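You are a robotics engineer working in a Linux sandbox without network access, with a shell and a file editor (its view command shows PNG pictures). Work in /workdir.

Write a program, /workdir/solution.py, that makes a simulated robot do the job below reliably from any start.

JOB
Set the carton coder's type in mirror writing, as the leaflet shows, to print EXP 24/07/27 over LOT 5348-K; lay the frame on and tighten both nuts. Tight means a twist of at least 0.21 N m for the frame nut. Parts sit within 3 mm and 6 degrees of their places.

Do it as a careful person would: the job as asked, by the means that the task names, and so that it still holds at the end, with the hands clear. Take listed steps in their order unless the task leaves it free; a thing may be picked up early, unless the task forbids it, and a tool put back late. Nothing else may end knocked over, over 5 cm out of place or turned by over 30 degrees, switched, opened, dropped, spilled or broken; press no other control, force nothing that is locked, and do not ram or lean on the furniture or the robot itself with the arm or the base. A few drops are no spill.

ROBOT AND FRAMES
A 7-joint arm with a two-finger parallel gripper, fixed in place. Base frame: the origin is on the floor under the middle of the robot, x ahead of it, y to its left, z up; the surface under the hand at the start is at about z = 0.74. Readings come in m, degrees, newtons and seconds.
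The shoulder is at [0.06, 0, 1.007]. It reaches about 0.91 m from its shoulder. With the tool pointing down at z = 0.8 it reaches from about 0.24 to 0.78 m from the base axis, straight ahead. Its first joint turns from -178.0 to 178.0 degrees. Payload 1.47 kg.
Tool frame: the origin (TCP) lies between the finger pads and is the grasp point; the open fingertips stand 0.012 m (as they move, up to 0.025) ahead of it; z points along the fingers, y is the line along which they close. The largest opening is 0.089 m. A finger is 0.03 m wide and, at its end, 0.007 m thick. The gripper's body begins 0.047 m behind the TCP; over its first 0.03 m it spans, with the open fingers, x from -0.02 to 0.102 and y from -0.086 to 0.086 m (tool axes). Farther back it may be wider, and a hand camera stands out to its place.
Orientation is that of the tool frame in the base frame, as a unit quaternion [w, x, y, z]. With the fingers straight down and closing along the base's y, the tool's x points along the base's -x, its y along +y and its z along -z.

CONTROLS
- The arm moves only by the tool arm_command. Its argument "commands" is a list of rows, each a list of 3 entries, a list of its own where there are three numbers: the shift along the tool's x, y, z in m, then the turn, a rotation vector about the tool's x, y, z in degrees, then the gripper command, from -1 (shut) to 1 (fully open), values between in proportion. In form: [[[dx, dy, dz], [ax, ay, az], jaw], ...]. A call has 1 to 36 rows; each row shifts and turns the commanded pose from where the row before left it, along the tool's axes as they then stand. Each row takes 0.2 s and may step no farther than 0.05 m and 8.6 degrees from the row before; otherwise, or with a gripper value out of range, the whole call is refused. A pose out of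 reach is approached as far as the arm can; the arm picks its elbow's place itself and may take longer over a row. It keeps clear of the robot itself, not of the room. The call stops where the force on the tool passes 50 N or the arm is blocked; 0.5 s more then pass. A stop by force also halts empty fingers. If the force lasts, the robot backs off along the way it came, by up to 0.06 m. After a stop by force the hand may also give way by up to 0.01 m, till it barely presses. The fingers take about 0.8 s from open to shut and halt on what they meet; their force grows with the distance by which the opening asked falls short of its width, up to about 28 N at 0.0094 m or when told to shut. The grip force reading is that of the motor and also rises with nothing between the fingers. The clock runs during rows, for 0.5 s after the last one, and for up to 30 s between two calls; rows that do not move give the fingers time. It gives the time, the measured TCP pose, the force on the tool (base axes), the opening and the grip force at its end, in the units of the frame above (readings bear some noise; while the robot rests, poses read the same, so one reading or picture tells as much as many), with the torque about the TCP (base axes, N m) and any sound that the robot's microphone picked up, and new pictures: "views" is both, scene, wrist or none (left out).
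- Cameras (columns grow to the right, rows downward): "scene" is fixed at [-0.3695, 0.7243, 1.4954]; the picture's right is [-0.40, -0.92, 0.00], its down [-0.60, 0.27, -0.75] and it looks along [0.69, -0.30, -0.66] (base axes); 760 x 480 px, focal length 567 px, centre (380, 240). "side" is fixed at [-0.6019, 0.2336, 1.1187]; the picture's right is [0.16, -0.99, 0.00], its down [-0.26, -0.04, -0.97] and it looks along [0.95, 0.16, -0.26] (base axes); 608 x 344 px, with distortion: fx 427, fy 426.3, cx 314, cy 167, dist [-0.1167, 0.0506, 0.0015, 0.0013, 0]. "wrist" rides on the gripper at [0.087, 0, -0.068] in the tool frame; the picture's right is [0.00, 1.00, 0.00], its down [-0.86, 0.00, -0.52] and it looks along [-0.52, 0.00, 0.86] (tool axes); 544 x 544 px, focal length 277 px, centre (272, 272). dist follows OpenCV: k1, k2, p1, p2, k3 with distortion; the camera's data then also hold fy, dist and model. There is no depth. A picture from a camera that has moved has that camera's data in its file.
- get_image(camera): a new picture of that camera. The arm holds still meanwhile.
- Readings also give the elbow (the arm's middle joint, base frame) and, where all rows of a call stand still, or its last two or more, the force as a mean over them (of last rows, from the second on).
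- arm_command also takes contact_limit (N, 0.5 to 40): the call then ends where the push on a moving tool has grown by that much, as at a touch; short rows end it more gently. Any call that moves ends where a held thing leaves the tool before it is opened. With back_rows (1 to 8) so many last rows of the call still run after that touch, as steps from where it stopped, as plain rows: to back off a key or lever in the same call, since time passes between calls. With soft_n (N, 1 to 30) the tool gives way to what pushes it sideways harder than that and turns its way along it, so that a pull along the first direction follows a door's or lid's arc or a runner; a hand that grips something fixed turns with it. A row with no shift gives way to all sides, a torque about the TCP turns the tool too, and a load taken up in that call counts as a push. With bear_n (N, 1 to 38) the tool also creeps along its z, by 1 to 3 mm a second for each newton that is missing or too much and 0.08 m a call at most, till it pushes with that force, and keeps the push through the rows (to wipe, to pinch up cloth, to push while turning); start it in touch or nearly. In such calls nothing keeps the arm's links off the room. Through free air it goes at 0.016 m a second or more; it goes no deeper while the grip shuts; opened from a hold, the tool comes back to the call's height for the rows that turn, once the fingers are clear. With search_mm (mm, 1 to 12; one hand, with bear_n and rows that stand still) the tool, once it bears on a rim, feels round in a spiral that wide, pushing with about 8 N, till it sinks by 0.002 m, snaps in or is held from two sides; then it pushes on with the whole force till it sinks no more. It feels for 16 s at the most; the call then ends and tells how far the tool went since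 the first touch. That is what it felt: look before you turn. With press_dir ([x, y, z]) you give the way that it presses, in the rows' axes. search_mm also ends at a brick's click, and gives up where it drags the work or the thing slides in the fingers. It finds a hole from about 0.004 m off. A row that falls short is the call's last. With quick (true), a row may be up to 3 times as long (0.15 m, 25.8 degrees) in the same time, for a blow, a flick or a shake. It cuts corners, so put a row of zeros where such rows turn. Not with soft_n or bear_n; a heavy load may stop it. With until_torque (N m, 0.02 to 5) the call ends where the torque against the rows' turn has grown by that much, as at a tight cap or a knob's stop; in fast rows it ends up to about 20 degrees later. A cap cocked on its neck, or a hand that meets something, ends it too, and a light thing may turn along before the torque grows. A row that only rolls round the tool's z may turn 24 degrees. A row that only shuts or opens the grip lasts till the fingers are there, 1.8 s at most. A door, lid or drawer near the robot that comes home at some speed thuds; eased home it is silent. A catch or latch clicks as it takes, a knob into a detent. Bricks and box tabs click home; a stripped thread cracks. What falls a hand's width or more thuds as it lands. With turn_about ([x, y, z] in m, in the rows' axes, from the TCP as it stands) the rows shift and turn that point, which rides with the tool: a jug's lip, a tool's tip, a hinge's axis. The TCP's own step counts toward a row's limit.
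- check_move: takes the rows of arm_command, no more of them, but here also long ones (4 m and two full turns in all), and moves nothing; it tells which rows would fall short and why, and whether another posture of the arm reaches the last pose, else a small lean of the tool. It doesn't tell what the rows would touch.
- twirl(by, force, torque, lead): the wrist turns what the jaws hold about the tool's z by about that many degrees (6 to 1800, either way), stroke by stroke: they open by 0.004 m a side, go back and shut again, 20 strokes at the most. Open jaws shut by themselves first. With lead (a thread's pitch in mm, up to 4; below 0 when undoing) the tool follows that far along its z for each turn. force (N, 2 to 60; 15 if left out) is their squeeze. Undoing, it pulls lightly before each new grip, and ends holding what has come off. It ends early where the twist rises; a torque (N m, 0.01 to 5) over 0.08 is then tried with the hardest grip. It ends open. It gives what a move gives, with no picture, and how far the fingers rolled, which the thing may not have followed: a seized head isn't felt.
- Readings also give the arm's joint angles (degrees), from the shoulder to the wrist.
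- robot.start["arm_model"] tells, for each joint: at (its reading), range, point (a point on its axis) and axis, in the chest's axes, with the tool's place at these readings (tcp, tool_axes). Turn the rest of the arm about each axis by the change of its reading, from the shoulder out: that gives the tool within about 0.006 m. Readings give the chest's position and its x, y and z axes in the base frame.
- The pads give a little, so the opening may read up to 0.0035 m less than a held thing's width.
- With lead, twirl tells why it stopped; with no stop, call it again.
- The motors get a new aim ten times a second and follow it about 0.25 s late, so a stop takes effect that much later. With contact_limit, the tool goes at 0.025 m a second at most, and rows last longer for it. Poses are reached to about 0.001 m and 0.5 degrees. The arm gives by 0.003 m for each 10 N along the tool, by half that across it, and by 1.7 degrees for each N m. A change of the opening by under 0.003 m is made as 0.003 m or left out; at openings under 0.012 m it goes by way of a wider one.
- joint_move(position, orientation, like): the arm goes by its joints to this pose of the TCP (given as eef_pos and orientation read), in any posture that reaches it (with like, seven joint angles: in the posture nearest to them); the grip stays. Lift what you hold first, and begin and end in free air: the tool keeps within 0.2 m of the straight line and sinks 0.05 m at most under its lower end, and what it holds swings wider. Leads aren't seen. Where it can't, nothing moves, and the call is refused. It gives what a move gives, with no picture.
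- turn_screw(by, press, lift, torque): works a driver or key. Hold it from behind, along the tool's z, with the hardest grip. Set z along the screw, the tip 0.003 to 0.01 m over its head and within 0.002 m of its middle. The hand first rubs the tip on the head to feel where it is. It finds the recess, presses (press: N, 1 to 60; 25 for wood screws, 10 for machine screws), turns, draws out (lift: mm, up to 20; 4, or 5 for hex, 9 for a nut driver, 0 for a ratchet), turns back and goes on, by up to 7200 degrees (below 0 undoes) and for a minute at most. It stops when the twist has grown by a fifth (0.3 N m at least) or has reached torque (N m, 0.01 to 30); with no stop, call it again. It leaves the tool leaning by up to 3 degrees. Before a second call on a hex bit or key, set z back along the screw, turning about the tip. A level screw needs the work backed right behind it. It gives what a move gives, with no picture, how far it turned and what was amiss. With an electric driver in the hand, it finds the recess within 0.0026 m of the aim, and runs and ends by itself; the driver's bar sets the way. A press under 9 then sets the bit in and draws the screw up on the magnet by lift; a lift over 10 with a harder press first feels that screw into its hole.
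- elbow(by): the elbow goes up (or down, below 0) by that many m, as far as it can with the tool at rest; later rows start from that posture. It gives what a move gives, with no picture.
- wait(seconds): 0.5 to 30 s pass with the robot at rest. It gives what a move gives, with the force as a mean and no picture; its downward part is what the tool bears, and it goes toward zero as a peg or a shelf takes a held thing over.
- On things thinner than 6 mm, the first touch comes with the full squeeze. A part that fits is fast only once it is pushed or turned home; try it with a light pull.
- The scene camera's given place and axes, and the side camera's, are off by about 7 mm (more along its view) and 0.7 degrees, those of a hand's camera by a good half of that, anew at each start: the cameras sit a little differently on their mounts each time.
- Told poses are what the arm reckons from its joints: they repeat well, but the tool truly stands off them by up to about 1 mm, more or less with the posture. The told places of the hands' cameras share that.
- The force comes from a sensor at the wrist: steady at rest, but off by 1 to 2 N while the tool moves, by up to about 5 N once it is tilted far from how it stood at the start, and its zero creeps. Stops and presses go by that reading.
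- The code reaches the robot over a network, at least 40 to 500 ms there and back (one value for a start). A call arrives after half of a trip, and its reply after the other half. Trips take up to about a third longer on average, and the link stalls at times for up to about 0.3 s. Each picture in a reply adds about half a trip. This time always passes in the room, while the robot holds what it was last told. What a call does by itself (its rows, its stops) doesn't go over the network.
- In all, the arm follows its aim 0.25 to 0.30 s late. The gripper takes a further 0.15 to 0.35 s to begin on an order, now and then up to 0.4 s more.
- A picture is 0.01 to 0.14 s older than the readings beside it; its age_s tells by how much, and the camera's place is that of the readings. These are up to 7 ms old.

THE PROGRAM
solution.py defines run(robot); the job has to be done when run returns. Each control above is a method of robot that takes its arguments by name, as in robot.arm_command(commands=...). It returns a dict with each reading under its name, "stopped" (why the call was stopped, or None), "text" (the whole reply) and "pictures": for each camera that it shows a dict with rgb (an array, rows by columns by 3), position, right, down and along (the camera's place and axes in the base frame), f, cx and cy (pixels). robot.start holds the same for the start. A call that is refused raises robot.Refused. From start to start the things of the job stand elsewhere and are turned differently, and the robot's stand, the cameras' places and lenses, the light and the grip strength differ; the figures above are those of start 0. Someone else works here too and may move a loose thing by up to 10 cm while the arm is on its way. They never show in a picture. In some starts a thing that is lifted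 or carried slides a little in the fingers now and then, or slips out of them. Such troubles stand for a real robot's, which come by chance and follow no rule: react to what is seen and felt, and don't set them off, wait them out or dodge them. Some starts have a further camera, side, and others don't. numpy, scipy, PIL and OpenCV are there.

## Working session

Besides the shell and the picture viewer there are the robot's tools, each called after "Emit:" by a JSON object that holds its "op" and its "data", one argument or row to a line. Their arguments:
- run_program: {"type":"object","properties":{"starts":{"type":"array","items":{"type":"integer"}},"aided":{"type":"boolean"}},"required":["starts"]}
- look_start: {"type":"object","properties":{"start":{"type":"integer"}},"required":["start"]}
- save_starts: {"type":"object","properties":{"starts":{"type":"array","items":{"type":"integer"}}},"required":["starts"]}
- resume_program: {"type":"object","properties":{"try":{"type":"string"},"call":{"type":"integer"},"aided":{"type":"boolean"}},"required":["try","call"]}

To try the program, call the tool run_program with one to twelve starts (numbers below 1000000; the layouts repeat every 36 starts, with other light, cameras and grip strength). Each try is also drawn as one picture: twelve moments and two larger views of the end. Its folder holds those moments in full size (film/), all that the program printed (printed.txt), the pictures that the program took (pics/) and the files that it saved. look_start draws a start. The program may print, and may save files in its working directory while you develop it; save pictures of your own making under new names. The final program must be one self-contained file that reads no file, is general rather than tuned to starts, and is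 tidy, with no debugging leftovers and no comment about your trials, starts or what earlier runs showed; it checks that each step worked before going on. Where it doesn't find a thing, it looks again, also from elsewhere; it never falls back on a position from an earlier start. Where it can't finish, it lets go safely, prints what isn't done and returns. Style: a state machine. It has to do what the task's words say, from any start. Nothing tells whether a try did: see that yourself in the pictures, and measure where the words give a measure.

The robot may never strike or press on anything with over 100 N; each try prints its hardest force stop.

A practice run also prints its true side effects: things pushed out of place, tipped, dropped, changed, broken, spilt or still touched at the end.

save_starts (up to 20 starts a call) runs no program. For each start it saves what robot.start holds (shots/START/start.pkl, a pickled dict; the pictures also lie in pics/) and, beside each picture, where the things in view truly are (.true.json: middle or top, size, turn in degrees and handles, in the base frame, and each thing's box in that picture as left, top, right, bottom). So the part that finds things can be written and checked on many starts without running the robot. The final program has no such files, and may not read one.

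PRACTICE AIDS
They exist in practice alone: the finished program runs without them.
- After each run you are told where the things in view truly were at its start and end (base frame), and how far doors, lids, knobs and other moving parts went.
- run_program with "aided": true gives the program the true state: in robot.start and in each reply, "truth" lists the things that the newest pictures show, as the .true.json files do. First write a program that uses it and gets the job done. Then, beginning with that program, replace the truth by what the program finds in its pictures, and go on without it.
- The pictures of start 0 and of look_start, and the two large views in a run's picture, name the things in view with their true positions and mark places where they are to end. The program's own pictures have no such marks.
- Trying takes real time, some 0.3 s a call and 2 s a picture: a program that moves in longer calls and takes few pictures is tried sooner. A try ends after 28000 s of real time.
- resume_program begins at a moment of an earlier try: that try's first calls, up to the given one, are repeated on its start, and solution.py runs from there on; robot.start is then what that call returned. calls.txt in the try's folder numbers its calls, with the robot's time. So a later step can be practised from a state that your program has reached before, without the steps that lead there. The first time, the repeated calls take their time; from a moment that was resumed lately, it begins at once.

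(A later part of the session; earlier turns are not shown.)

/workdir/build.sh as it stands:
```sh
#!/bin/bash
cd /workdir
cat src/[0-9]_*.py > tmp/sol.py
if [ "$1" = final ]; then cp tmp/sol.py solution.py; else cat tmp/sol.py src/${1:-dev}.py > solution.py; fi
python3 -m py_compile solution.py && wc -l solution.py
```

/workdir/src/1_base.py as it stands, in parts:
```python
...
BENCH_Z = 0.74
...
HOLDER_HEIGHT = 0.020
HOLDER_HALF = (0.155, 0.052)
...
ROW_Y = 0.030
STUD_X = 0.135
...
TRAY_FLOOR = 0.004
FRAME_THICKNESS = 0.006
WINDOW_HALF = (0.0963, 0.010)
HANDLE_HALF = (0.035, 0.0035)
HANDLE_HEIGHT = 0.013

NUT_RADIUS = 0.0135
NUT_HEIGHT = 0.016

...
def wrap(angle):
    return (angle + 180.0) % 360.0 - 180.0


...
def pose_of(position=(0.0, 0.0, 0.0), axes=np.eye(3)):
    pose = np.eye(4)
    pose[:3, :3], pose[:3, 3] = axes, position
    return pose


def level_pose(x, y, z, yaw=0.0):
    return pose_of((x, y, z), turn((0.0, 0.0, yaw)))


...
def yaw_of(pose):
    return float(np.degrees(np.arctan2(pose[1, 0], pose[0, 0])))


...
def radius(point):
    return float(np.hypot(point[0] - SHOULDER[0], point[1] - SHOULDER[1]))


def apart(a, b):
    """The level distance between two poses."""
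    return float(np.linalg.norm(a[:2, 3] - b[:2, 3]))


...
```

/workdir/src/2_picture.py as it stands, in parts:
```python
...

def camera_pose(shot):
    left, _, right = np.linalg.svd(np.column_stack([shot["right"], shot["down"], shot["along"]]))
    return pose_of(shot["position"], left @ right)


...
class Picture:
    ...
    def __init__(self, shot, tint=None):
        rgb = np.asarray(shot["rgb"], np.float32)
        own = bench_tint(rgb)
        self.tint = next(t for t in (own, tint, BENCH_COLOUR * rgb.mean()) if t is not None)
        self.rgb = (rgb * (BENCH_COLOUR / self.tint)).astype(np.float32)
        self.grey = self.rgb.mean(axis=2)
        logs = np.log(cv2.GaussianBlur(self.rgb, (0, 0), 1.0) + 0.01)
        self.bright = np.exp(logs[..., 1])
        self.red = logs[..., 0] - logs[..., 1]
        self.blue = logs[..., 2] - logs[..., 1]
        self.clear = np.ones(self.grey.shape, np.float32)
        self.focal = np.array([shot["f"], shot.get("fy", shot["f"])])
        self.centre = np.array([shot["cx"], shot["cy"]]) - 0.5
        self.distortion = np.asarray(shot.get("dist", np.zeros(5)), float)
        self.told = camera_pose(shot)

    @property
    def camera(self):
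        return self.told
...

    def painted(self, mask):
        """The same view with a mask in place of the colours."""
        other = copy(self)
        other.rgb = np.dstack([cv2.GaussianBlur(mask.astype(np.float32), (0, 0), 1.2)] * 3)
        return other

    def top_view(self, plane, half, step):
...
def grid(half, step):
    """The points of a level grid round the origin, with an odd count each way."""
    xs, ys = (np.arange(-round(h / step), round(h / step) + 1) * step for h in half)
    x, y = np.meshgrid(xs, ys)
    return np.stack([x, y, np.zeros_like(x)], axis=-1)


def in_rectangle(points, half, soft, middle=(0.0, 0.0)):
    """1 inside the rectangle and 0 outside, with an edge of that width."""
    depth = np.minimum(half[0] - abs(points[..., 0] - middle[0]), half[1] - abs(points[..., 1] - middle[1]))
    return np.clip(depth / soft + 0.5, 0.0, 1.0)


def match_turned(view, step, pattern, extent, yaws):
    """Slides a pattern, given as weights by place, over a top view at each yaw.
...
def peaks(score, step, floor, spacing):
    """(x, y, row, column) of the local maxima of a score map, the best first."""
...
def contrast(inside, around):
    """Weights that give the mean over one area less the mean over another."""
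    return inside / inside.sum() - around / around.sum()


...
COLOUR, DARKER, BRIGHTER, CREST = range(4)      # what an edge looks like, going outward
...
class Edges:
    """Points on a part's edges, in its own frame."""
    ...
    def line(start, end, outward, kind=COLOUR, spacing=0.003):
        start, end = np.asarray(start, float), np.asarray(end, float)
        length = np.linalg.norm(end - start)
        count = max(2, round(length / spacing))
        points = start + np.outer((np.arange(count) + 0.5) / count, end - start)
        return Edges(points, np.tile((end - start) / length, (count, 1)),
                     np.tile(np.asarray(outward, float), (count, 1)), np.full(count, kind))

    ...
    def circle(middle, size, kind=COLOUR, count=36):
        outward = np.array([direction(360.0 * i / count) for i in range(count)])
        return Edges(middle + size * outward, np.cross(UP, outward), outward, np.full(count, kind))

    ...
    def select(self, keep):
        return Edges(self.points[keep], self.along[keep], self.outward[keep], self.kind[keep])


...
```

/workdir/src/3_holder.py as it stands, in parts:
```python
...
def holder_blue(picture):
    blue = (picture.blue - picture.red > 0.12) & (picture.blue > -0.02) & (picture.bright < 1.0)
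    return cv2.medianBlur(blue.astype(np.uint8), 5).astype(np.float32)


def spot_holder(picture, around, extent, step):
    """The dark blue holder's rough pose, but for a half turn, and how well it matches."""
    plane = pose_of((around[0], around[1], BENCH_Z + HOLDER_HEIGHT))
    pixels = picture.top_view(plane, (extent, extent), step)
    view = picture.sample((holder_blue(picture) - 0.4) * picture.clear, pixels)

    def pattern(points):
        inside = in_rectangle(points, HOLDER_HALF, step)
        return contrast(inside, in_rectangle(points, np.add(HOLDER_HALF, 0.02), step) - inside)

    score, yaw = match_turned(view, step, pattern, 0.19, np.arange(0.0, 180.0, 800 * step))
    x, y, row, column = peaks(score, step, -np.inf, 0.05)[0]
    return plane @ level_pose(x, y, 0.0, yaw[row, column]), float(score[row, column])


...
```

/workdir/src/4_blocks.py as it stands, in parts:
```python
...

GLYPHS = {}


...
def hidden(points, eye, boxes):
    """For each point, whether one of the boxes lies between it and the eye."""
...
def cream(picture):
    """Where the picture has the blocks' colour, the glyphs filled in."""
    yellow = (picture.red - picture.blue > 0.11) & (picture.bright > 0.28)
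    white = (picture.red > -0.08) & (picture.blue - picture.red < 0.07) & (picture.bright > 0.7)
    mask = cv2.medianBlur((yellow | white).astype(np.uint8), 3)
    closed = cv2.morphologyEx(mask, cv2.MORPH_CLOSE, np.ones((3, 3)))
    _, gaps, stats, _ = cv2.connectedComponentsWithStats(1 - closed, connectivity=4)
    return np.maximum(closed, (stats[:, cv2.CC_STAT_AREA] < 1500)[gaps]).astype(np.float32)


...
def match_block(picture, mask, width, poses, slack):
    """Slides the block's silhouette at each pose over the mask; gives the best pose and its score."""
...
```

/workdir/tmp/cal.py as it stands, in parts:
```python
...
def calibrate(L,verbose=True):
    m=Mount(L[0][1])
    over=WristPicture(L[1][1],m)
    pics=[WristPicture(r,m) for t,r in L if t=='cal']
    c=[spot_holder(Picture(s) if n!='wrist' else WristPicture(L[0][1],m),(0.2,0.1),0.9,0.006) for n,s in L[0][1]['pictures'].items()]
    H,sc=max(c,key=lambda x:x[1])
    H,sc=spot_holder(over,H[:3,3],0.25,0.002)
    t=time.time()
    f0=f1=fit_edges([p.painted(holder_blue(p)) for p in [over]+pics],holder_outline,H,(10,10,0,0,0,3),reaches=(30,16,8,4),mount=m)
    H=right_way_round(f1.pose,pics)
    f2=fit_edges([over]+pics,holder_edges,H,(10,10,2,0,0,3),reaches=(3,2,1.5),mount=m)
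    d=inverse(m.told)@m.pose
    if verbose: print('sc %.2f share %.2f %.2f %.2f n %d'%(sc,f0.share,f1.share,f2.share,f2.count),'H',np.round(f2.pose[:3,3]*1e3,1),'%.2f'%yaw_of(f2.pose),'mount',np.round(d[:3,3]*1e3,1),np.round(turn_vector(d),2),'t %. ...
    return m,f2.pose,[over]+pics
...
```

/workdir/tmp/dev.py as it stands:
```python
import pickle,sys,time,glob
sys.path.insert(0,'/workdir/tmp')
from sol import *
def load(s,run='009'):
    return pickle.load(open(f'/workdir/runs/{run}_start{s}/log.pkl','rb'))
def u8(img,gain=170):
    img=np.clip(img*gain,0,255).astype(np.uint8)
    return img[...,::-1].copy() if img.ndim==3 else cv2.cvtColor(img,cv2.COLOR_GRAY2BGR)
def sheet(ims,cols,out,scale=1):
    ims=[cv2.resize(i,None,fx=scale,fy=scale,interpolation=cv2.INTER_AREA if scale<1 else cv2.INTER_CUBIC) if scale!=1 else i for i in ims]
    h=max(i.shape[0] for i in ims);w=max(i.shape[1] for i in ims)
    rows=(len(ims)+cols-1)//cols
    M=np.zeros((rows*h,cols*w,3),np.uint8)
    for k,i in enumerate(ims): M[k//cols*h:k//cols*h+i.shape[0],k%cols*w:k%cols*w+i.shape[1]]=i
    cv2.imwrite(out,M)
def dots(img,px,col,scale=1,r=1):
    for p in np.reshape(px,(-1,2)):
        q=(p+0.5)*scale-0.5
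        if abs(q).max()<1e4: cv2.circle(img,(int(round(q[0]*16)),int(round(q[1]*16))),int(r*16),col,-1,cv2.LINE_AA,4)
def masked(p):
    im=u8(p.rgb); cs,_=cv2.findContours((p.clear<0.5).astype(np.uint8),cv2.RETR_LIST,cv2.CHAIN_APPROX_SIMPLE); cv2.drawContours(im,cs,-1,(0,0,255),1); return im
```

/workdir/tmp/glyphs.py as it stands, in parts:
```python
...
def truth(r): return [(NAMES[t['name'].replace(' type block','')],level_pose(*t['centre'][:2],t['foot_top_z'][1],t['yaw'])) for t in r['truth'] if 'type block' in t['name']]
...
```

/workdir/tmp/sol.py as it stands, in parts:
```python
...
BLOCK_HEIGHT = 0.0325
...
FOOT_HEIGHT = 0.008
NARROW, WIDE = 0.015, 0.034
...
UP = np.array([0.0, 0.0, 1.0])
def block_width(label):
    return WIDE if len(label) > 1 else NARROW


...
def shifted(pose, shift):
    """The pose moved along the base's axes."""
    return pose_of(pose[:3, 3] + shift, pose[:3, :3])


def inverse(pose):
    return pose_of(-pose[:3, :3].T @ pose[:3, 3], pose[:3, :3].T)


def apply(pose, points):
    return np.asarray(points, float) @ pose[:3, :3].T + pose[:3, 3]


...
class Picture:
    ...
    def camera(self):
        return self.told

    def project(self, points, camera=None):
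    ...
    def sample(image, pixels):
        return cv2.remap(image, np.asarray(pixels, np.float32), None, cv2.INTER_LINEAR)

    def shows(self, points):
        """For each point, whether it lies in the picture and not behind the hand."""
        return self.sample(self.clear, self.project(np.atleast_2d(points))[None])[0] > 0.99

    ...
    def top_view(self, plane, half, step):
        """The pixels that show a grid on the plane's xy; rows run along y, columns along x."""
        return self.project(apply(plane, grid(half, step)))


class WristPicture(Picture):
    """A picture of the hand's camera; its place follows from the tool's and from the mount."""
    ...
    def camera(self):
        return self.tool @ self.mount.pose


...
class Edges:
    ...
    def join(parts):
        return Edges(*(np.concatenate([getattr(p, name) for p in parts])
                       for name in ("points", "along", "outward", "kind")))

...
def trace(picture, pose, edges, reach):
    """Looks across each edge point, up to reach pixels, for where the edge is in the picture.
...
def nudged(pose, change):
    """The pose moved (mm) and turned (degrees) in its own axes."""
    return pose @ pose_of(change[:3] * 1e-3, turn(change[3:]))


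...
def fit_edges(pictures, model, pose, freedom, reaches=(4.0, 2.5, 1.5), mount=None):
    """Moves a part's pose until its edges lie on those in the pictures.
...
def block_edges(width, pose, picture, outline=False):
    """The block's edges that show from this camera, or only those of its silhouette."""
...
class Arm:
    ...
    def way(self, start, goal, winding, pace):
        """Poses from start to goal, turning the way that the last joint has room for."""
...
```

View /workdir/tmp/m1.png

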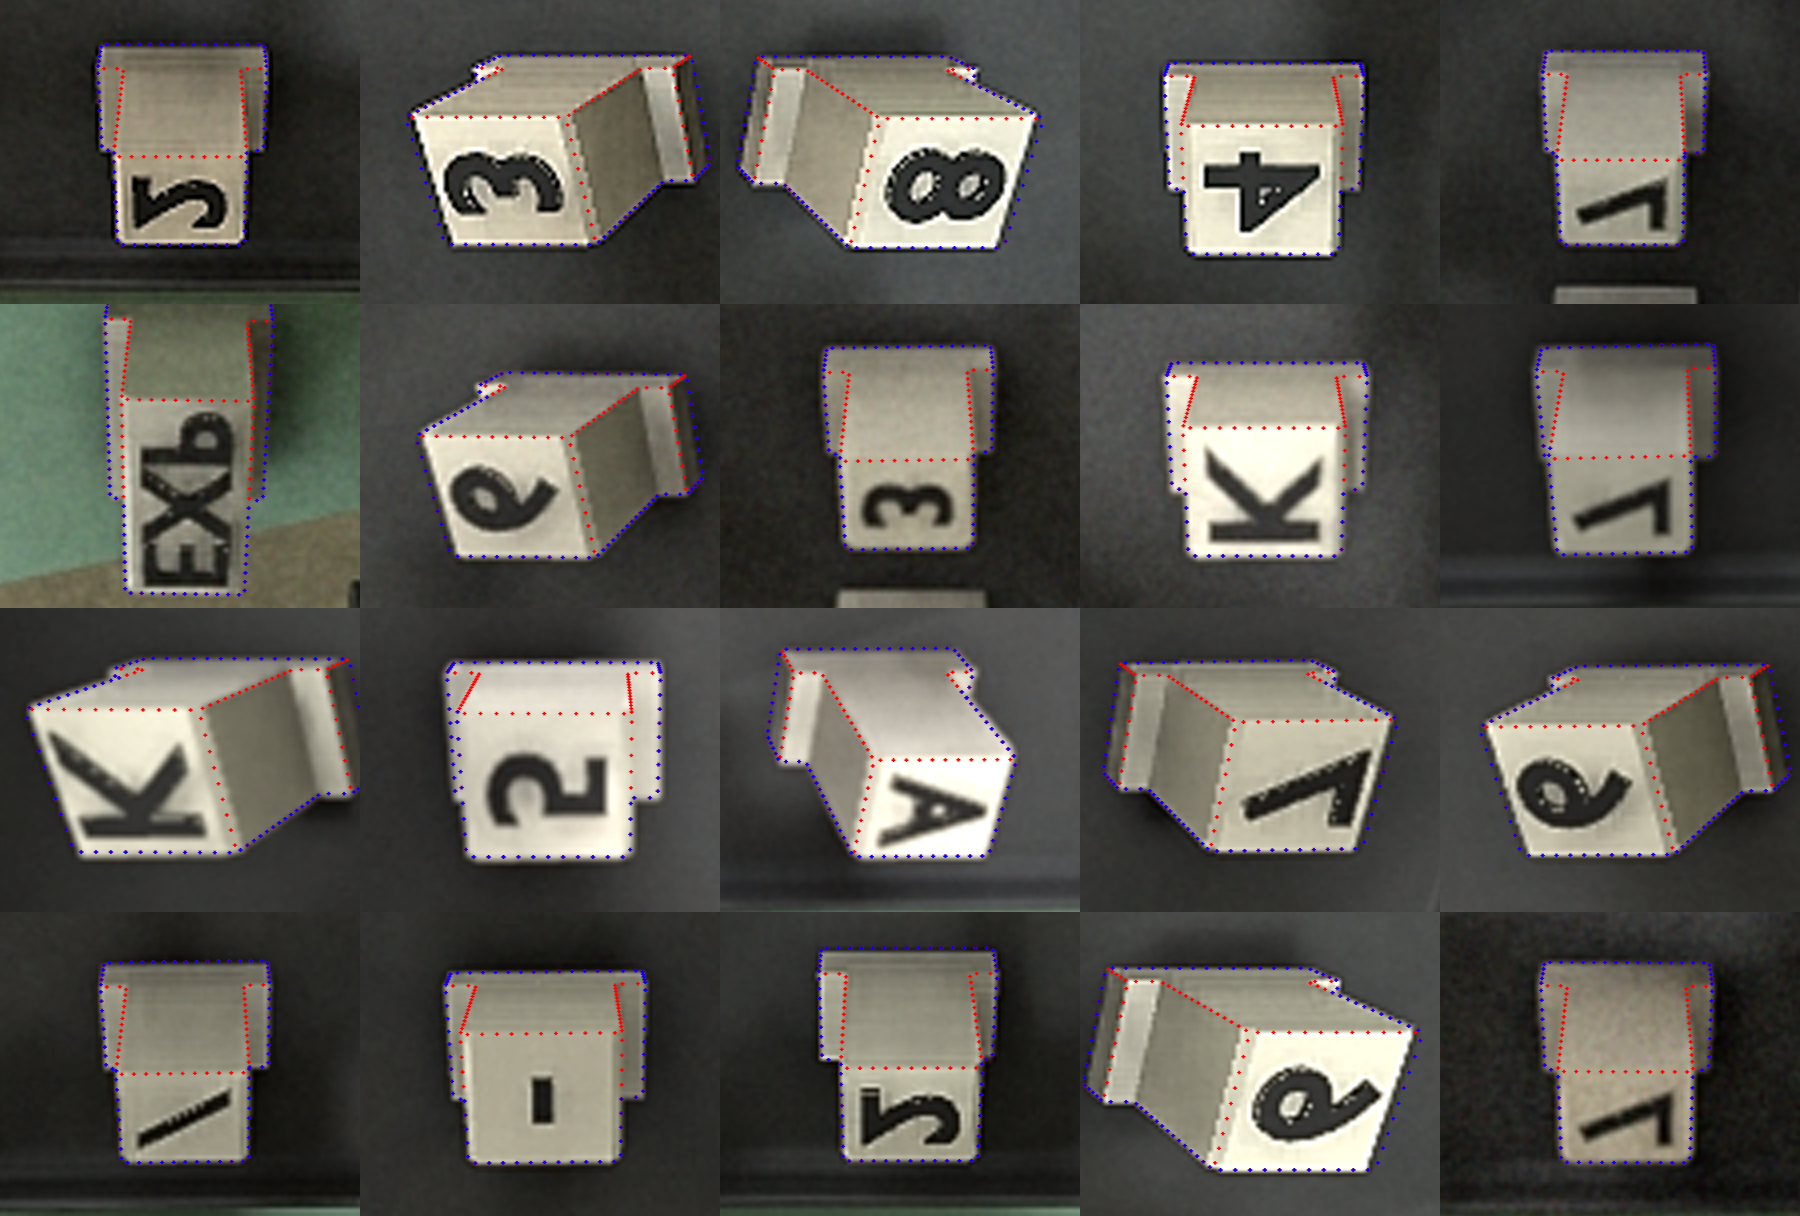

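```bash
cd /workdir/tmp && cat > dims.py <<'E'
from dev import *
import sol
from cal import calibrate
from glyphs import truth
O=[]
for s in [0,3,14,18,28,32,35,7]:
    L=load(s); m,H,_=calibrate(L,False); dz=H[2,3]-0.76
    T=truth(L[0][1])
    for tag,r in L[1:]:
        p=WristPicture(r,m)
        for lab,B in T:
            B=shifted(B,UP*(dz-0.0005))
            e=apply(inverse(B),p.camera[:3,3]); ang=np.degrees(np.arctan2(np.hypot(*e[:2]),e[2]))
            px=p.top_view(B,(0.022,0.016),0.002)
            if p.sample(p.clear,px).min()<0.99 or ang>55 or e[2]>0.17: continue
            w=block_width(lab)
            f=fit_edges([p],partial(block_edges,w),B,(2,2,1,0,0,4),(3,2,1.5))
            if f.share>0.65: O.append((p,w,f.pose,trace(p,f.pose,block_edges(w,f.pose,p),2.0),B))
print(len(O),sum(o[1]==WIDE for o in O))
def warp(P,w,d):
    Q=P.copy()
    Q[:,0]*=1+(d[0] if w==NARROW else d[1])*1e-3/w
    Q[:,1]=np.sign(P[:,1])*np.interp(abs(P[:,1]),(0,.009,.013),(0,.009+d[2]*5e-4,.013+d[3]*5e-4))
    Q[:,2]=np.interp(P[:,2],(-BLOCK_HEIGHT,FOOT_HEIGHT-BLOCK_HEIGHT,0),(-BLOCK_HEIGHT,FOOT_HEIGHT-BLOCK_HEIGHT+d[4]*1e-3,d[5]*1e-3))
    return Q
from scipy.sparse import lil_matrix
def res(x):
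    out=[]
    for i,(p,w,B,(pts,px,n,wt),_) in enumerate(O):
        c=x[6+4*i:10+4*i]
        G=nudged(B,np.array([c[0],c[1],c[2],0,0,c[3]]))
        out.append(((p.project(apply(G,warp(pts,w,x[:6])))-px)*n).sum(1)*wt); out.append([(c[2]+(B[2,3]-O[i][4][2,3])*1e3)/1.0])
    return np.concatenate(out)
N=sum(len(o[3][0])+1 for o in O); S=lil_matrix((N,6+4*len(O))); k=0
for i,o in enumerate(O):
    n=len(o[3][0])+1; S[k:k+n,:6]=1; S[k:k+n,6+4*i:10+4*i]=1; k+=n
r=least_squares(res,np.zeros(6+4*len(O)),jac_sparsity=S,loss='cauchy',f_scale=0.4,max_nfev=30)
print('narrow,wide,body,foot,footH,H',np.round(r.x[:6],2)); z=np.array([r.x[8+4*i]+(o[2][2,3]-o[4][2,3])*1e3 for i,o in enumerate(O)]); print('z',z.mean(),z.std())
E
time python3 dims.py
```

```text
122 17
narrow,wide,body,foot,footH,H [ 0.26 -0.03  0.1   0.19 -0.27 -0.67]
z 0.17549223451951942 0.5708312735974225
real	0m24.252s
user	0m25.601s
sys	0m0.569s
```

```bash
cd /workdir && sed -i 's/^BLOCK_HEIGHT = .*/BLOCK_HEIGHT = 0.032/; s/^FOOT_HEIGHT = .*/FOOT_HEIGHT = 0.0077/; s/^NARROW, WIDE = .*/NARROW, WIDE = 0.0152, 0.034/' src/1_base.py && ./build.sh collect && cd tmp && cat > mkglyph.py <<'E'
from dev import *
from cal import calibrate
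from glyphs import truth
import textwrap
P={}
for s in [0,3,14,18,28,32,35,7]:
    L=load(s); m,H,_=calibrate(L,False); dz=H[2,3]-0.76
    T=truth(L[0][1]); d=dict(T)
    T.append(('A',d['3']@level_pose(0.05,0,0))); T.append(('6',d['-']@level_pose(0,0.066,0)))
    for tag,r in L[1:]:
        p=WristPicture(r,m)
        for lab,B in T:
            B=shifted(B,UP*(dz-0.001))
            e=apply(inverse(B),p.camera[:3,3]); ang=np.degrees(np.arctan2(np.hypot(*e[:2]),e[2]))
            px=p.top_view(B,(0.022,0.016),0.002)
            if p.sample(p.clear,px).min()<0.99 or ang>42 or e[2]>0.25: continue
            w=block_width(lab)
            f=fit_edges([p],partial(block_edges,w),B,(2,2,1,0,0,4),(3,2,1.5))
            if f.share<0.7: continue
            g=p.sample(p.grey,p.top_view(f.pose@pose_of((0,0,0.0005)),(w/2-0.0003,0.0085),0.0001))
            lo,hi=np.percentile(g,(2,75)); g=np.clip((hi-g)/(hi-lo),0,1)
            P.setdefault(lab,[]).append((np.cos(np.radians(ang))**4/np.linalg.norm(e)**2,g))
ims=[];out='GLYPHS = {\n'
for lab in "0 2 3 4 5 6 7 8 A K / - EXP LOT".split():
    v=P[lab]; A=sum(w*g for w,g in v)/sum(w for w,g in v)
    M=(cv2.GaussianBlur(A,(0,0),1.5)>0.55).astype(np.uint8); M[:4]=0;M[-4:]=0;M[:,:4]=0;M[:,-4:]=0
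    cs,_=cv2.findContours(M,cv2.RETR_LIST,cv2.CHAIN_APPROX_NONE)
    cs=[cv2.approxPolyDP(c,2.6,True)[:,0] for c in cs if cv2.contourArea(c)>60]
    c0=np.array([A.shape[1]//2,A.shape[0]//2])
    txt=' | '.join(' '.join('%d,%d'%tuple(q-c0) for q in c) for c in cs)
    lines=textwrap.wrap(txt,88); ind=' '*(8+len(lab))
    out+='    "%s": '%lab+('\n'+ind).join('"%s%s"'%(l,' ' if i<len(lines)-1 else '') for i,l in enumerate(lines))+',\n'
    im=u8(1-A,255); cv2.polylines(im,cs,True,(0,0,255),1); ims.append(im[::-1])
out+='}\n'; open('glyphs.txt','w').write(out); print(out)
sheet(ims,5,'m1.png')
E
python3 mkglyph.py
```

```text
755 solution.py
GLYPHS = {
    "0": "-4,-40 3,-40 11,-33 18,-8 16,23 3,41 -10,36 -18,11 -16,-23 | -1,-62 -17,-57 -32,-41 "
         "-39,-19 -40,13 -36,32 -27,49 -12,60 5,62 18,57 33,39 39,20 40,-15 28,-48 16,-58",
    "2": "-39,-61 -38,-44 -10,-42 -4,-37 -29,7 -31,32 -27,44 -16,56 -2,62 17,62 31,56 38,48 37,28 "
         "18,40 4,41 -6,33 -9,15 1,-7 39,-60 32,-63",
    "3": "3,-64 -16,-58 -30,-42 -33,-19 -25,7 -31,32 -29,42 -19,56 -3,63 15,64 30,57 31,40 4,41 "
         "-5,36 -7,23 -1,16 13,11 14,-4 -7,-16 -10,-30 3,-41 32,-34 35,-49 26,-60",
    "4": "-13,-62 -30,-59 -31,-28 -43,-19 -43,-5 -31,6 -31,57 -25,65 -12,58 43,-12 40,-22 -3,-23 "
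         "-8,-29 -8,-57",
    "5": "28,-59 10,-63 -6,-61 -20,-55 -33,-39 -36,-19 -30,0 -19,11 2,18 6,24 3,41 -30,46 -31,56 "
         "-26,63 27,61 28,0 -4,-7 -11,-16 -12,-27 -5,-37 4,-41 36,-34 37,-52",
    "6": "-9,-38 7,-38 14,-30 14,-19 5,-13 -8,-15 -15,-27 | 7,-64 -8,-64 -22,-58 -32,-48 -38,-33 "
         "-38,-19 -31,-3 -21,7 2,17 -22,45 -12,62 7,50 26,28 36,7 40,-14 37,-37 30,-50",
    "7": "30,-55 21,-59 12,-57 -38,58 -37,65 38,66 42,63 40,45 3,44 -2,40 32,-44",
    "8": "-5,15 4,16 12,26 11,33 4,40 -6,40 -13,33 -12,21 | -3,-40 8,-38 15,-29 12,-17 3,-11 "
         "-7,-12 -16,-22 -15,-32 | -2,-63 -22,-57 -38,-40 -41,-23 -31,4 -38,17 -39,30 -34,46 "
         "-26,55 -9,63 3,64 23,57 36,40 38,22 30,0 39,-14 41,-28 38,-40 29,-52 16,-60",
    "A": "0,-7 11,-1 10,9 4,16 -2,16 -8,7 -7,-2 | -45,-63 -51,-57 -5,62 5,63 22,25 51,-60 47,-63 "
         "35,-60 26,-36 18,-28 -14,-27 -22,-33 -33,-60",
    "K": "-46,-63 -44,-55 10,2 -35,60 -31,63 -11,61 20,28 28,24 33,61 40,64 53,62 56,44 54,-63 "
         "35,-61 32,-24 27,-18 -20,-62",
    "/": "40,-63 28,-61 -40,53 -40,65 -31,65 -24,59 43,-57",
    "-": "-25,-8 -23,11 20,12 25,8 25,-8 21,-11",
    "EXP": "-116,12 -104,9 -95,13 -93,31 -97,40 -110,41 -122,34 -125,24 | -55,-62 -11,-1 -16,13 "
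           "-50,53 -50,62 -26,61 3,25 11,26 41,62 67,61 27,9 25,-2 71,-57 81,-44 123,-42 128,-29 "
           "128,-18 123,-11 85,-10 80,-6 83,10 123,12 127,16 126,39 120,43 81,43 76,60 97,64 145,63 "
           "151,59 151,-56 148,-62 48,-64 9,-21 -2,-28 -31,-63 | -72,-63 -91,-61 -93,-18 -99,-11 "
           "-128,-7 -146,9 -147,39 -130,58 -110,63 -74,63 -69,58 -69,-60",
    "LOT": "10,-42 25,-40 38,-33 48,-19 52,9 45,27 32,39 18,44 6,43 -10,35 -22,18 -25,4 -23,-13 "
           "-16,-27 -3,-38 | 88,-60 83,-51 86,-43 120,-41 130,-34 132,59 145,62 150,57 150,-55 "
           "144,-60 | -107,-60 -112,-52 -113,37 -121,43 -146,44 -148,57 -144,61 -60,60 -57,56 -60,44 "
           "-85,43 -93,36 -93,-53 -96,-59 | 24,-61 -1,-59 -17,-52 -31,-40 -43,-14 -43,15 -34,39 "
           "-15,56 6,63 35,59 53,48 71,14 70,-18 61,-38 41,-56",
}
```

View /workdir/tmp/m1.png

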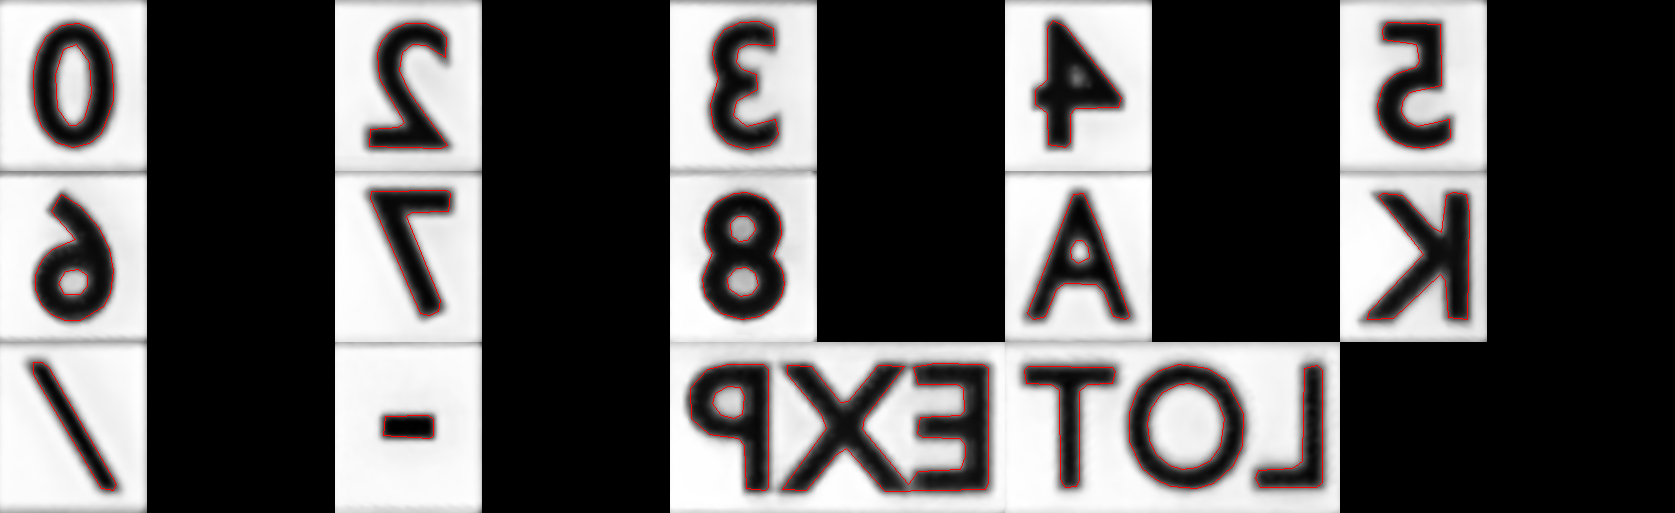

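```bash
cd /workdir && python3 - <<'E'
p='src/4_blocks.py'; s=open(p).read()
s=s.replace('GLYPHS = {}\n','# The outlines of the mirrored glyphs, as seen on a block\'s face, in tenths of a millimetre.\n'+open('tmp/glyphs.txt').read()+'SYMMETRIC = ("0", "/", "-", "blank")\n')
s+='''

@cache
def glyph_pattern(label, blur):
    """The inner part of a block's face at 0.5 mm, blurred by that many tenths of a millimetre."""
    columns, rows = round(block_width(label) / 2 / 0.0005) - 2, 16
    middle = np.array([5 * columns + 2, 5 * rows + 2])
    image = np.ones(2 * middle[::-1] + 1, np.float32)
    cv2.fillPoly(image, [np.array([pair.split(",") for pair in outline.split()], np.int32) + middle
                         for outline in GLYPHS[label].split("|")], 0.0)
    return cv2.GaussianBlur(image, (0, 0), blur)[2::5, 2::5].copy()


def read_face(picture, pose, width, upright):
    """The block's label, its pose with the glyph upright, and how sure the reading is.

    Where both ways round match alike, the one nearer to the yaw 'upright' is taken.
    """
    pixels = picture.top_view(pose @ pose_of((0.0, 0.0, 0.0005)), (width / 2, 0.009), 0.0005)
    face = picture.sample(picture.grey, pixels)
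    if picture.sample(picture.clear, pixels[3:-3, 3:-3]).min() < 0.99:
        return None, pose, 0.0
    ways = [(pose, face), (pose @ level_pose(0, 0, 0, 180), face[::-1, ::-1].copy())]
    ways.sort(key=lambda way: abs(wrap(yaw_of(way[0]) - upright)))
    dark, light = np.percentile(face[4:-4, 4:-4], (2, 80))
    if dark > 0.72 * light:
        return ("blank", ways[0][0], 0.85) if width == WIDE else (None, pose, 0.0)
    blur = int(np.clip(np.linalg.norm(picture.camera[:3, 3] - pose[:3, 3]) / picture.focal[0] * 8e3, 3, 9))
    options = []
    for label in (label for label in GLYPHS if block_width(label) == width):
        first, second = (cv2.matchTemplate(view, glyph_pattern(label, blur), cv2.TM_CCOEFF_NORMED).max()
                         for _, view in ways)
        turned = label not in SYMMETRIC and second > first + 0.04
        options.append((label, ways[int(turned)][0], float(max(first, second))))
    return max(options, key=lambda option: option[2])


def fit_block(picture, pose, width, upright, slack=0.010, spins=(-10, 0, 10)):
    """The standing block of that width near this pose, or None."""
    mask = picture.mask(cream)
    pose, match = match_block(picture, mask, width, [pose @ level_pose(0, 0, 0, a) for a in spins], slack)
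    if match < 0.45:
        return None
    fit = fit_edges([picture], partial(block_edges, width), pose, (2, 2, 0, 0, 0, 6), (3.0, 2.0, 1.5))
    label, pose, sure = read_face(picture, fit.pose, width, upright)
    if label is None or sure < 0.7 or fit.share < (0.55 if label == "blank" else 0.4):
        return None
    return Part(label, pose, picture.favours(pose) * min(sure, fit.share + 0.2))


def find_blocks(picture, floor, upright):
    """All standing blocks in a picture; floor(picture, point) gives the height to stand on."""
    found = []
    for point in picture.blobs(picture.mask(cream), BENCH_Z + 0.02, 0.008, 0.032):
        z = floor(picture, point) + BLOCK_HEIGHT
        eye = picture.camera[:3, 3]
        place = eye + (point - eye) * (z - BLOCK_HEIGHT / 2 - eye[2]) / (point[2] - eye[2])
        poses = [level_pose(place[0], place[1], z, yaw) for yaw in range(0, 180, 12)]
        options = [(*match_block(picture, picture.mask(cream), width, poses, 0.012), width)
                   for width in (NARROW, WIDE)]
        for pose, _, width in sorted(options, key=lambda option: -option[1]):
            block = fit_block(picture, pose, width, upright, 0.003, (-8, -4, 0, 4, 8))
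            if block:
                found.append(block)
                break
    return found
'''
open(p,'w').write(s)

p='src/2_picture.py'; s=open(p).read()
s=s.replace('''        self.told = camera_pose(shot)

''','''        self.told = camera_pose(shot)
        self.masks = {}

''',1)
s=s.replace('''    def painted(self, mask):
        """The same view with a mask in place of the colours."""
        other = copy(self)
        other.rgb = np.dstack([cv2.GaussianBlur(mask.astype(np.float32), (0, 0), 1.2)] * 3)
        return other
''','''    def mask(self, test):
        """Where the picture passes a test of colour."""
        if test not in self.masks:
            self.masks[test] = test(self).astype(np.float32)
        return self.masks[test]

    def painted(self, test):
        """The same view with a mask in place of the colours."""
        other = copy(self)
        other.rgb = np.dstack([cv2.GaussianBlur(self.mask(test), (0, 0), 1.2)] * 3)
        return other

    def favours(self, pose):
        """How good this view of a place is: 1 from close above, less from afar or aslant."""
        ray = self.camera[:3, 3] - pose[:3, 3]
        return float(0.12 * ray[2] / (ray @ ray))

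    def blobs(self, mask, height, inner, outer):
        """The points at this height where a spot of the mask, of a size between the radii, stands alone."""
        step, eye = 0.002, self.camera[:3, 3]
        extent = min(1.1 * (eye[2] - height), 0.35)
        plane = pose_of((eye[0], eye[1], height))
        view = self.sample((mask - 0.2) * self.clear, self.top_view(plane, (extent + outer,) * 2, step))
        ring = np.linalg.norm(grid((outer + 0.008,) * 2, step), axis=-1)
        kernel = contrast(1.0 * (ring <= inner), 1.0 * (abs(ring - outer) <= 0.008))
        score = cv2.GaussianBlur(cv2.filter2D(view, -1, kernel.astype(np.float32)), (0, 0), 2.0)
        return [apply(plane, (x, y, 0.0)) for x, y, _, _ in peaks(score, step, 0.35, 0.012)
                if np.hypot(x, y) < extent]
''')
s=s.replace('''def camera_pose(shot):''','''@dataclass(eq=False)
class Part:
    """A loose thing of the job; its pose lies in the middle of its top."""
    label: str
    pose: np.ndarray
    trust: float


def green(picture):
    return (picture.red < -0.1) & (picture.blue < -0.08)


def camera_pose(shot):''')
open(p,'w').write(s)

p='src/3_holder.py'; s=open(p).read()
s=s.replace("return cv2.medianBlur(blue.astype(np.uint8), 5).astype(np.float32)","return cv2.medianBlur(blue.astype(np.uint8), 5)")
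s=s.replace("(holder_blue(picture) - 0.4)","(picture.mask(holder_blue) - 0.4)")
open(p,'w').write(s)
p='src/4_blocks.py'; s=open(p).read()
s=s.replace("[gaps]).astype(np.float32)","[gaps])")
open(p,'w').write(s)
p='tmp/cal.py'; s=open(p).read(); s=s.replace('p.painted(holder_blue(p))','p.painted(holder_blue)'); open(p,'w').write(s)
E
cat > src/5_parts.py <<'E'


# --------------------------------------------------------------------------------------------
# The nuts and the frame

def black(picture):
    dark = (picture.bright < 0.5) & (picture.red > -0.11) & (picture.red - picture.blue < 0.25)
    return cv2.medianBlur((dark | (picture.bright < 0.25)).astype(np.uint8), 5)


def nut_edges(pose, picture, outline=False):
    """The nut's silhouette, and unless only that is asked for, the rim of its bore."""
    eye = apply(inverse(pose), picture.camera[:3, 3])
    rim = Edges.circle(np.zeros(3), NUT_RADIUS, DARKER if outline else BRIGHTER, 48)
    rim.points[rim.outward @ eye > NUT_RADIUS, 2] = -NUT_HEIGHT
    return rim if outline else Edges.join([rim, Edges.circle(np.zeros(3), NUT_BORE, BRIGHTER, 16)])


def fit_nut(picture, pose):
    """The nut that lies flat near this pose, or None."""
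    freedom = (8, 8, 0, 0, 0, 0)
    rough = fit_edges([picture.painted(black)], partial(nut_edges, outline=True), pose, freedom, (12.0, 6.0, 3.0))
    fit = fit_edges([picture], nut_edges, rough.pose, freedom, (3.0, 2.0))
    top = picture.project(apply(fit.pose, Edges.circle(np.zeros(3), 0.009).points))[None]
    if fit.share < 0.5 or fit.count < 20 or picture.sample(picture.mask(black), top).mean() < 0.7:
        return None
    return Part("nut", fit.pose, picture.favours(fit.pose) * fit.share)


def find_nuts(picture, floor):
    """All nuts that lie flat in a picture."""
    found = []
    for point in picture.blobs(picture.mask(black), BENCH_Z + NUT_HEIGHT / 2, 0.010, 0.028):
        z = floor(picture, point) + NUT_HEIGHT
        eye = picture.camera[:3, 3]
        place = eye + (point - eye) * (z - NUT_HEIGHT / 2 - eye[2]) / (point[2] - eye[2])
        found.append(fit_nut(picture, level_pose(place[0], place[1], z)))
    return [nut for nut in found if nut]


def steel(picture):
    return (picture.red > -0.09) & (abs(picture.red - picture.blue) < 0.14) & (picture.bright > 0.55)


def frame_edges(pose, picture):
    """The frame's outer edges and those of its windows and holes, where they bound it in the picture."""
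    eye = apply(inverse(pose), picture.camera[:3, 3])
    lines = []
    for (hx, hy), y, sense in ((HOLDER_HALF, 0.0, 1), (WINDOW_HALF, ROW_Y, -1), (WINDOW_HALF, -ROW_Y, -1)):
        for s in (-1, 1):
            lines += [Edges.line((-hx + 0.003, y + s * hy, 0), (hx - 0.003, y + s * hy, 0), (0, s * sense, 0), spacing=0.005),
                      Edges.line((s * hx, y - hy + 0.002, 0), (s * hx, y + hy - 0.002, 0), (s * sense, 0, 0), spacing=0.002)]
    for s in (-1, 1):
        hole = Edges.circle(np.array([s * STUD_X, 0.0, 0.0]), FRAME_HOLE, count=16)
        hole.outward *= -1
        lines.append(hole)
    edges = Edges.join(lines)
    facing = ((eye - edges.points) * edges.outward).sum(axis=1) / eye[2]
    edges.points[facing > 0, 2] = -FRAME_THICKNESS
    handle = [((-HANDLE_HALF[0], -HANDLE_HALF[1], 0.0), (*HANDLE_HALF, HANDLE_HEIGHT))]
    return edges.select(~hidden(edges.points, eye, handle))


def frame_outline(pose, picture):
    edges = frame_edges(pose, picture)
    edges.kind[:] = DARKER
    return edges


def fit_frame(picture, pose):
    """The frame that lies level near this pose, or None."""
    rough = fit_edges([picture.painted(steel)], frame_outline, pose, (8, 8, 0, 0, 0, 4), (10.0, 5.0, 3.0))
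    fit = fit_edges([picture], frame_edges, rough.pose, (3, 3, 0.5, 0, 0, 2), (3.0, 2.0, 1.5))
    if fit.share < 0.55 or fit.count < 120:
        return None
    return Part("frame", fit.pose, picture.favours(fit.pose) * fit.share * min(fit.count / 300, 1.0))


def find_frame(picture, bench):
    """The frame, if it lies on the bench in this picture."""
    step, eye = 0.004, picture.camera[:3, 3]
    plane = pose_of((eye[0], eye[1], bench + FRAME_THICKNESS))
    view = picture.sample((picture.mask(steel) - 0.5) * picture.clear, picture.top_view(plane, (0.4, 0.4), step))

    def pattern(points):
        plate = in_rectangle(points, HOLDER_HALF, step)
        windows = sum(in_rectangle(points, WINDOW_HALF, step, (0.0, y)) for y in (ROW_Y, -ROW_Y))
        return contrast(plate - windows, in_rectangle(points, np.add(HOLDER_HALF, 0.01), step) - plate + windows)

    score, yaw = match_turned(view, step, pattern, 0.18, np.arange(0.0, 180.0, 3.0))
    for x, y, row, column in peaks(score, step, 0.45, 0.05)[:1]:
        return fit_frame(picture, plane @ level_pose(x, y, 0.0, yaw[row, column]))
    return None
E
sed -i 's/^NUT_HEIGHT = 0.016/NUT_HEIGHT = 0.016\nNUT_BORE = 0.00325/; s/^HANDLE_HEIGHT = 0.013/HANDLE_HEIGHT = 0.013\nFRAME_HOLE = 0.004/' src/1_base.py && ./build.sh collect && cd tmp && cat > t2.py <<'E'
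from dev import *
from cal import calibrate
from glyphs import truth
for s in [int(a) for a in sys.argv[1:]]:
    L=load(s); m,H,_=calibrate(L,False); bench=H[2,3]-HOLDER_HEIGHT
    def floor(p,pt):
        q=apply(inverse(H),pt)
        if abs(q[0])<HOLDER_HALF[0] and abs(q[1])<HOLDER_HALF[1]: return H[2,3]
        ring=Edges.circle(np.array([pt[0],pt[1],bench]),0.026).points
        return bench if p.sample(p.mask(green),p.project(ring)[None]).mean()>0.35 else bench+TRAY_FLOOR
    T=truth(L[0][1]); d=dict(T)
    T.append(('A',d['3']@level_pose(0.05,0,0))); T.append(('6',d['-']@level_pose(0,0.066,0)))
    seen=[0]*len(T); other=[]; t=time.time(); bad=[]
    for k,(tag,r) in enumerate(L[1:]):
        p=WristPicture(r,m)
        for b in find_blocks(p,floor,yaw_of(H)):
            i=int(np.argmin([apart(b.pose,B) for _,B in T]))
            if apart(b.pose,T[i][1])>0.012: other.append((b,k)); continue
            dy=wrap(yaw_of(b.pose)-yaw_of(T[i][1]))
            if b.label!=T[i][0] or abs(dy)>5 or apart(b.pose,T[i][1])>0.003 or abs(b.pose[2,3]-bench-T[i][1][2,3]+.741)>.002: bad.append('%d %s/%s dy%.0f d%.1f z%.0f t%.2f'%(k,T[i][0],b.label,dy,apart(b.pose,T[i][1])*1e3,(b.pose[2,3]-bench)*1e3,b.trust))
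            elif tag!='hover': seen[i]+=1
        other+=[(n,k) for n in find_nuts(p,floor)]
        f=find_frame(p,bench)
        if f: other.append((f,k))
    print('==',s,'t %.0f'%(time.time()-t),' '.join('%s:%d'%(l,n) for (l,_),n in zip(T,seen))); print('  bad',bad)
    G=[]
    for b,k in other:
        for g in G:
            if g[0][0].label==b.label and apart(g[0][0].pose,b.pose)<0.015: g.append((b,k)); break
        else: G.append([(b,k)])
    for g in G:
        P=np.array([apply(inverse(H),b.pose[:3,3])*1e3 for b,k in g])
        print('  ',g[0][0].label,len(g),np.round(np.median(P,0)),'sd',np.round(P.std(0),1),'r %.2f'%radius(g[0][0].pose[:3,3]),'trust %.2f'%max(b.trust for b,k in g),[k for b,k in g], np.round([wrap(2*(yaw_of(b.pose)-yaw_of(H)))/2 for b,k in g],1) if g[0][0].label!='nut' else '')
E
(python3 t2.py 0 3 14 18 > o1.txt 2>&1 & python3 t2.py 28 32 35 7 > o2.txt 2>&1; wait; cat o1.txt o2.txt)
```

```text
987 solution.py
== 0 t 40 EXP:3 2:2 4:3 /:4 0:2 7:2 /:1 2:3 7:2 LOT:6 5:3 3:3 4:3 8:1 -:2 K:2 A:3 6:4
  bad []
   blank 3 [ -42. -151.   12.] sd [0.1 0.1 0. ] r 0.43 trust 0.44 [0, 2, 14] [80.7 81.8 81.3]
   blank 1 [ -25. -217.   12.] sd [0. 0. 0.] r 0.36 trust 0.18 [0] [-1.1]
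   frame 3 [-10. 171. -14.] sd [0.  1.2 0.1] r 0.73 trust 0.46 [0, 1, 9] [-1.2 -1.2 -1.2]
   nut 2 [-290. -192.   -4.] sd [1.8 0.7 0. ] r 0.54 trust 0.43 [5, 6] 
   blank 1 [-498. -108.   12.] sd [0. 0. 0.] r 0.75 trust 0.40 [6] [89.7]
   blank 1 [-499.  126.   12.] sd [0. 0. 0.] r 0.91 trust 0.22 [6] [89.8]
   nut 1 [ -99. -139.   -4.] sd [0. 0. 0.] r 0.46 trust 0.38 [14] 
== 3 t 30 EXP:4 2:3 4:2 /:3 0:2 7:1 /:3 2:3 7:2 LOT:4 5:4 3:4 4:1 8:2 -:1 K:4 A:4 6:2
  bad []
   blank 6 [  50. -110.   12.] sd [0.1 0.3 0. ] r 0.30 trust 0.68 [0, 1, 2, 13, 14, 16] [84.8 85.1 84.5 86.6 85.1 85.7]
   nut 5 [-35. -99.  -4.] sd [0.1 0.3 0. ] r 0.34 trust 0.44 [0, 1, 3, 4, 14] 
   frame 3 [ 22. 152. -14.] sd [0.1 0.2 0.3] r 0.56 trust 0.36 [0, 4, 9] [1.6 1.8 2. ]
   nut 1 [416. 121.  -4.] sd [0. 0. 0.] r 0.60 trust 0.27 [10] 
== 14 t 29 EXP:2 2:2 4:0 /:3 0:4 7:1 /:3 2:3 7:1 LOT:3 5:4 3:3 4:1 8:3 -:2 K:2 A:3 6:2
  bad []
   blank 3 [ 117. -172.   12.] sd [0.2 0.3 0. ] r 0.22 trust 0.24 [0, 13, 14] [21.7 23.3 22.9]
   frame 3 [ 16. 138. -14.] sd [0.6 0.4 0.1] r 0.54 trust 0.37 [0, 4, 9] [-1.3 -2.  -1.2]
   nut 2 [-410.  -19.   -4.] sd [0.5 0.2 0. ] r 0.68 trust 0.32 [6, 7] 
== 18 t 24 EXP:3 2:1 4:2 /:2 0:4 7:1 /:2 2:1 7:2 LOT:5 5:4 3:5 4:1 8:1 -:1 K:2 A:2 6:2
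  bad []
   blank 4 [ 140. -114.   12.] sd [0.5 0.5 0. ] r 0.27 trust 0.33 [0, 10, 13, 14] [38.  39.6 39.4 39.2]
   nut 1 [-113. -123.   -4.] sd [0. 0. 0.] r 0.35 trust 0.19 [5] 
   frame 1 [ -2. 165. -14.] sd [0. 0. 0.] r 0.56 trust 0.42 [9] [4.5]
== 28 t 36 EXP:2 2:1 4:2 /:3 0:5 7:1 /:3 2:1 7:2 LOT:2 5:4 3:4 4:1 8:1 -:2 K:1 A:3 6:1
  bad ['8 LOT/7 dy-0 d9.7 z32 t0.19']
   blank 4 [ 128. -118.   12.] sd [0.6 0.6 0. ] r 0.28 trust 0.31 [0, 10, 13, 14] [-64.4 -63.3 -64.1 -64.4]
   nut 2 [ -55. -152.   -4.] sd [0.2 0.1 0. ] r 0.26 trust 0.25 [0, 14] 
   frame 3 [ 25. 150. -14.] sd [0.3 0.5 0.1] r 0.54 trust 0.36 [0, 4, 9] [2.4 2.3 2.4]
   nut 1 [-179. -163.   -4.] sd [0. 0. 0.] r 0.33 trust 0.33 [5] 
== 32 t 40 EXP:2 2:2 4:1 /:3 0:2 7:1 /:3 2:2 7:2 LOT:3 5:4 3:3 4:2 8:1 -:2 K:1 A:2 6:3
  bad []
   blank 7 [  39. -134.   12.] sd [0.3 0.4 0. ] r 0.42 trust 0.46 [0, 1, 2, 4, 13, 14, 18] [40.6 41.2 41.5 41.6 41.7 42.8 41.6]
   frame 3 [  7. 158. -14.] sd [0.  1.1 0.1] r 0.71 trust 0.41 [0, 1, 9] [-6.6 -6.6 -6.6]
   nut 2 [-384.  -32.   -4.] sd [0.1 0.1 0. ] r 0.65 trust 0.37 [7, 15] 
== 35 t 30 EXP:3 2:1 4:2 /:3 0:4 7:2 /:3 2:2 7:2 LOT:2 5:3 3:3 4:3 8:3 -:2 K:2 A:3 6:4
  bad []
   blank 4 [ -24. -126.   12.] sd [0.4 0.3 0. ] r 0.45 trust 0.44 [0, 2, 4, 14] [-41.7 -41.5 -41.4 -40.3]
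   nut 2 [-104. -138.   -4.] sd [0.4 0.2 0. ] r 0.47 trust 0.33 [0, 14] 
   frame 3 [-10. 155. -14.] sd [0.2 0.1 0.4] r 0.72 trust 0.39 [0, 4, 9] [6.9 6.8 6.9]
   nut 2 [379.  -8.  -4.] sd [0.5 0.1 0. ] r 0.61 trust 0.33 [10, 12] 
== 7 t 25 EXP:5 2:1 4:1 /:3 0:4 7:1 /:3 2:3 7:2 LOT:2 5:4 3:3 4:1 8:2 -:1 K:2 A:3 6:2
  bad []
   blank 3 [-87. -91.  12.] sd [0.6 0.2 0. ] r 0.41 trust 0.49 [0, 4, 14] [-11.2 -10.5 -10.8]
   nut 1 [ -99. -175.   -4.] sd [0. 0. 0.] r 0.35 trust 0.15 [0] 
   frame 2 [ 16. 158. -14.] sd [0.5 0.7 0.2] r 0.62 trust 0.42 [0, 9] [-5.2 -4.9]
   nut 2 [397. -21.  -4.] sd [0.8 0.  0. ] r 0.52 trust 0.34 [10, 12] 
```

```bash
cd /workdir/tmp && cat > t3.py <<'E'
from dev import *
from cal import calibrate
N={0:[(-290,-192),(-99,-139)],3:[(-35,-99),(416,121)],14:[(-410,-19)],18:[(-113,-123)],28:[(-55,-152),(-179,-163)],32:[(-384,-32)],35:[(-104,-138),(379,-8)],7:[(-99,-175),(397,-21)]}
ims=[]
for s,v in N.items():
    L=load(s); m,H,_=calibrate(L,False)
    for tag,r in L[1:16]:
        p=WristPicture(r,m)
        for uv in v:
            B=H@level_pose(uv[0]*1e-3,uv[1]*1e-3,-0.004)
            e=apply(inverse(B),p.camera[:3,3]); ang=np.degrees(np.arctan2(np.hypot(*e[:2]),e[2]))
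            if ang>44 or not p.shows(B[:3,3])[0]: continue
            px=p.top_view(pose_of(B[:3,3]),(0.035,0.035),0.0005)
            im=u8(p.sample(p.rgb,px)); cs,_=cv2.findContours((p.sample(p.mask(black),px)>0.5).astype(np.uint8),cv2.RETR_LIST,cv2.CHAIN_APPROX_NONE); cv2.drawContours(im,cs,-1,(0,0,255),1)
            bl=min([np.linalg.norm(q[:2]-B[:2,3]) for q in p.blobs(p.mask(black),BENCH_Z+0.008,0.010,0.028)]+[1])
            f=fit_edges([p],nut_edges,B,(3,3,0,0,0,0),(3,2))
            top=p.project(apply(B,Edges.circle(np.zeros(3),0.009).points))[None]
            cv2.putText(im,'%d b%.0f s%.2f n%d'%(s,bl*1e3,f.share,f.count),(2,12),0,0.4,(255,255,255),1)
            cv2.putText(im,'g%.2f r%.2f b%.2f'%tuple(p.sample(x,top).mean() for x in (p.bright,p.red,p.blue)),(2,135),0,0.38,(255,255,255),1)
            ims.append(im)
sheet(ims,10,'m1.png',1.3)
E
python3 t3.py
```

```text
(no output)
```

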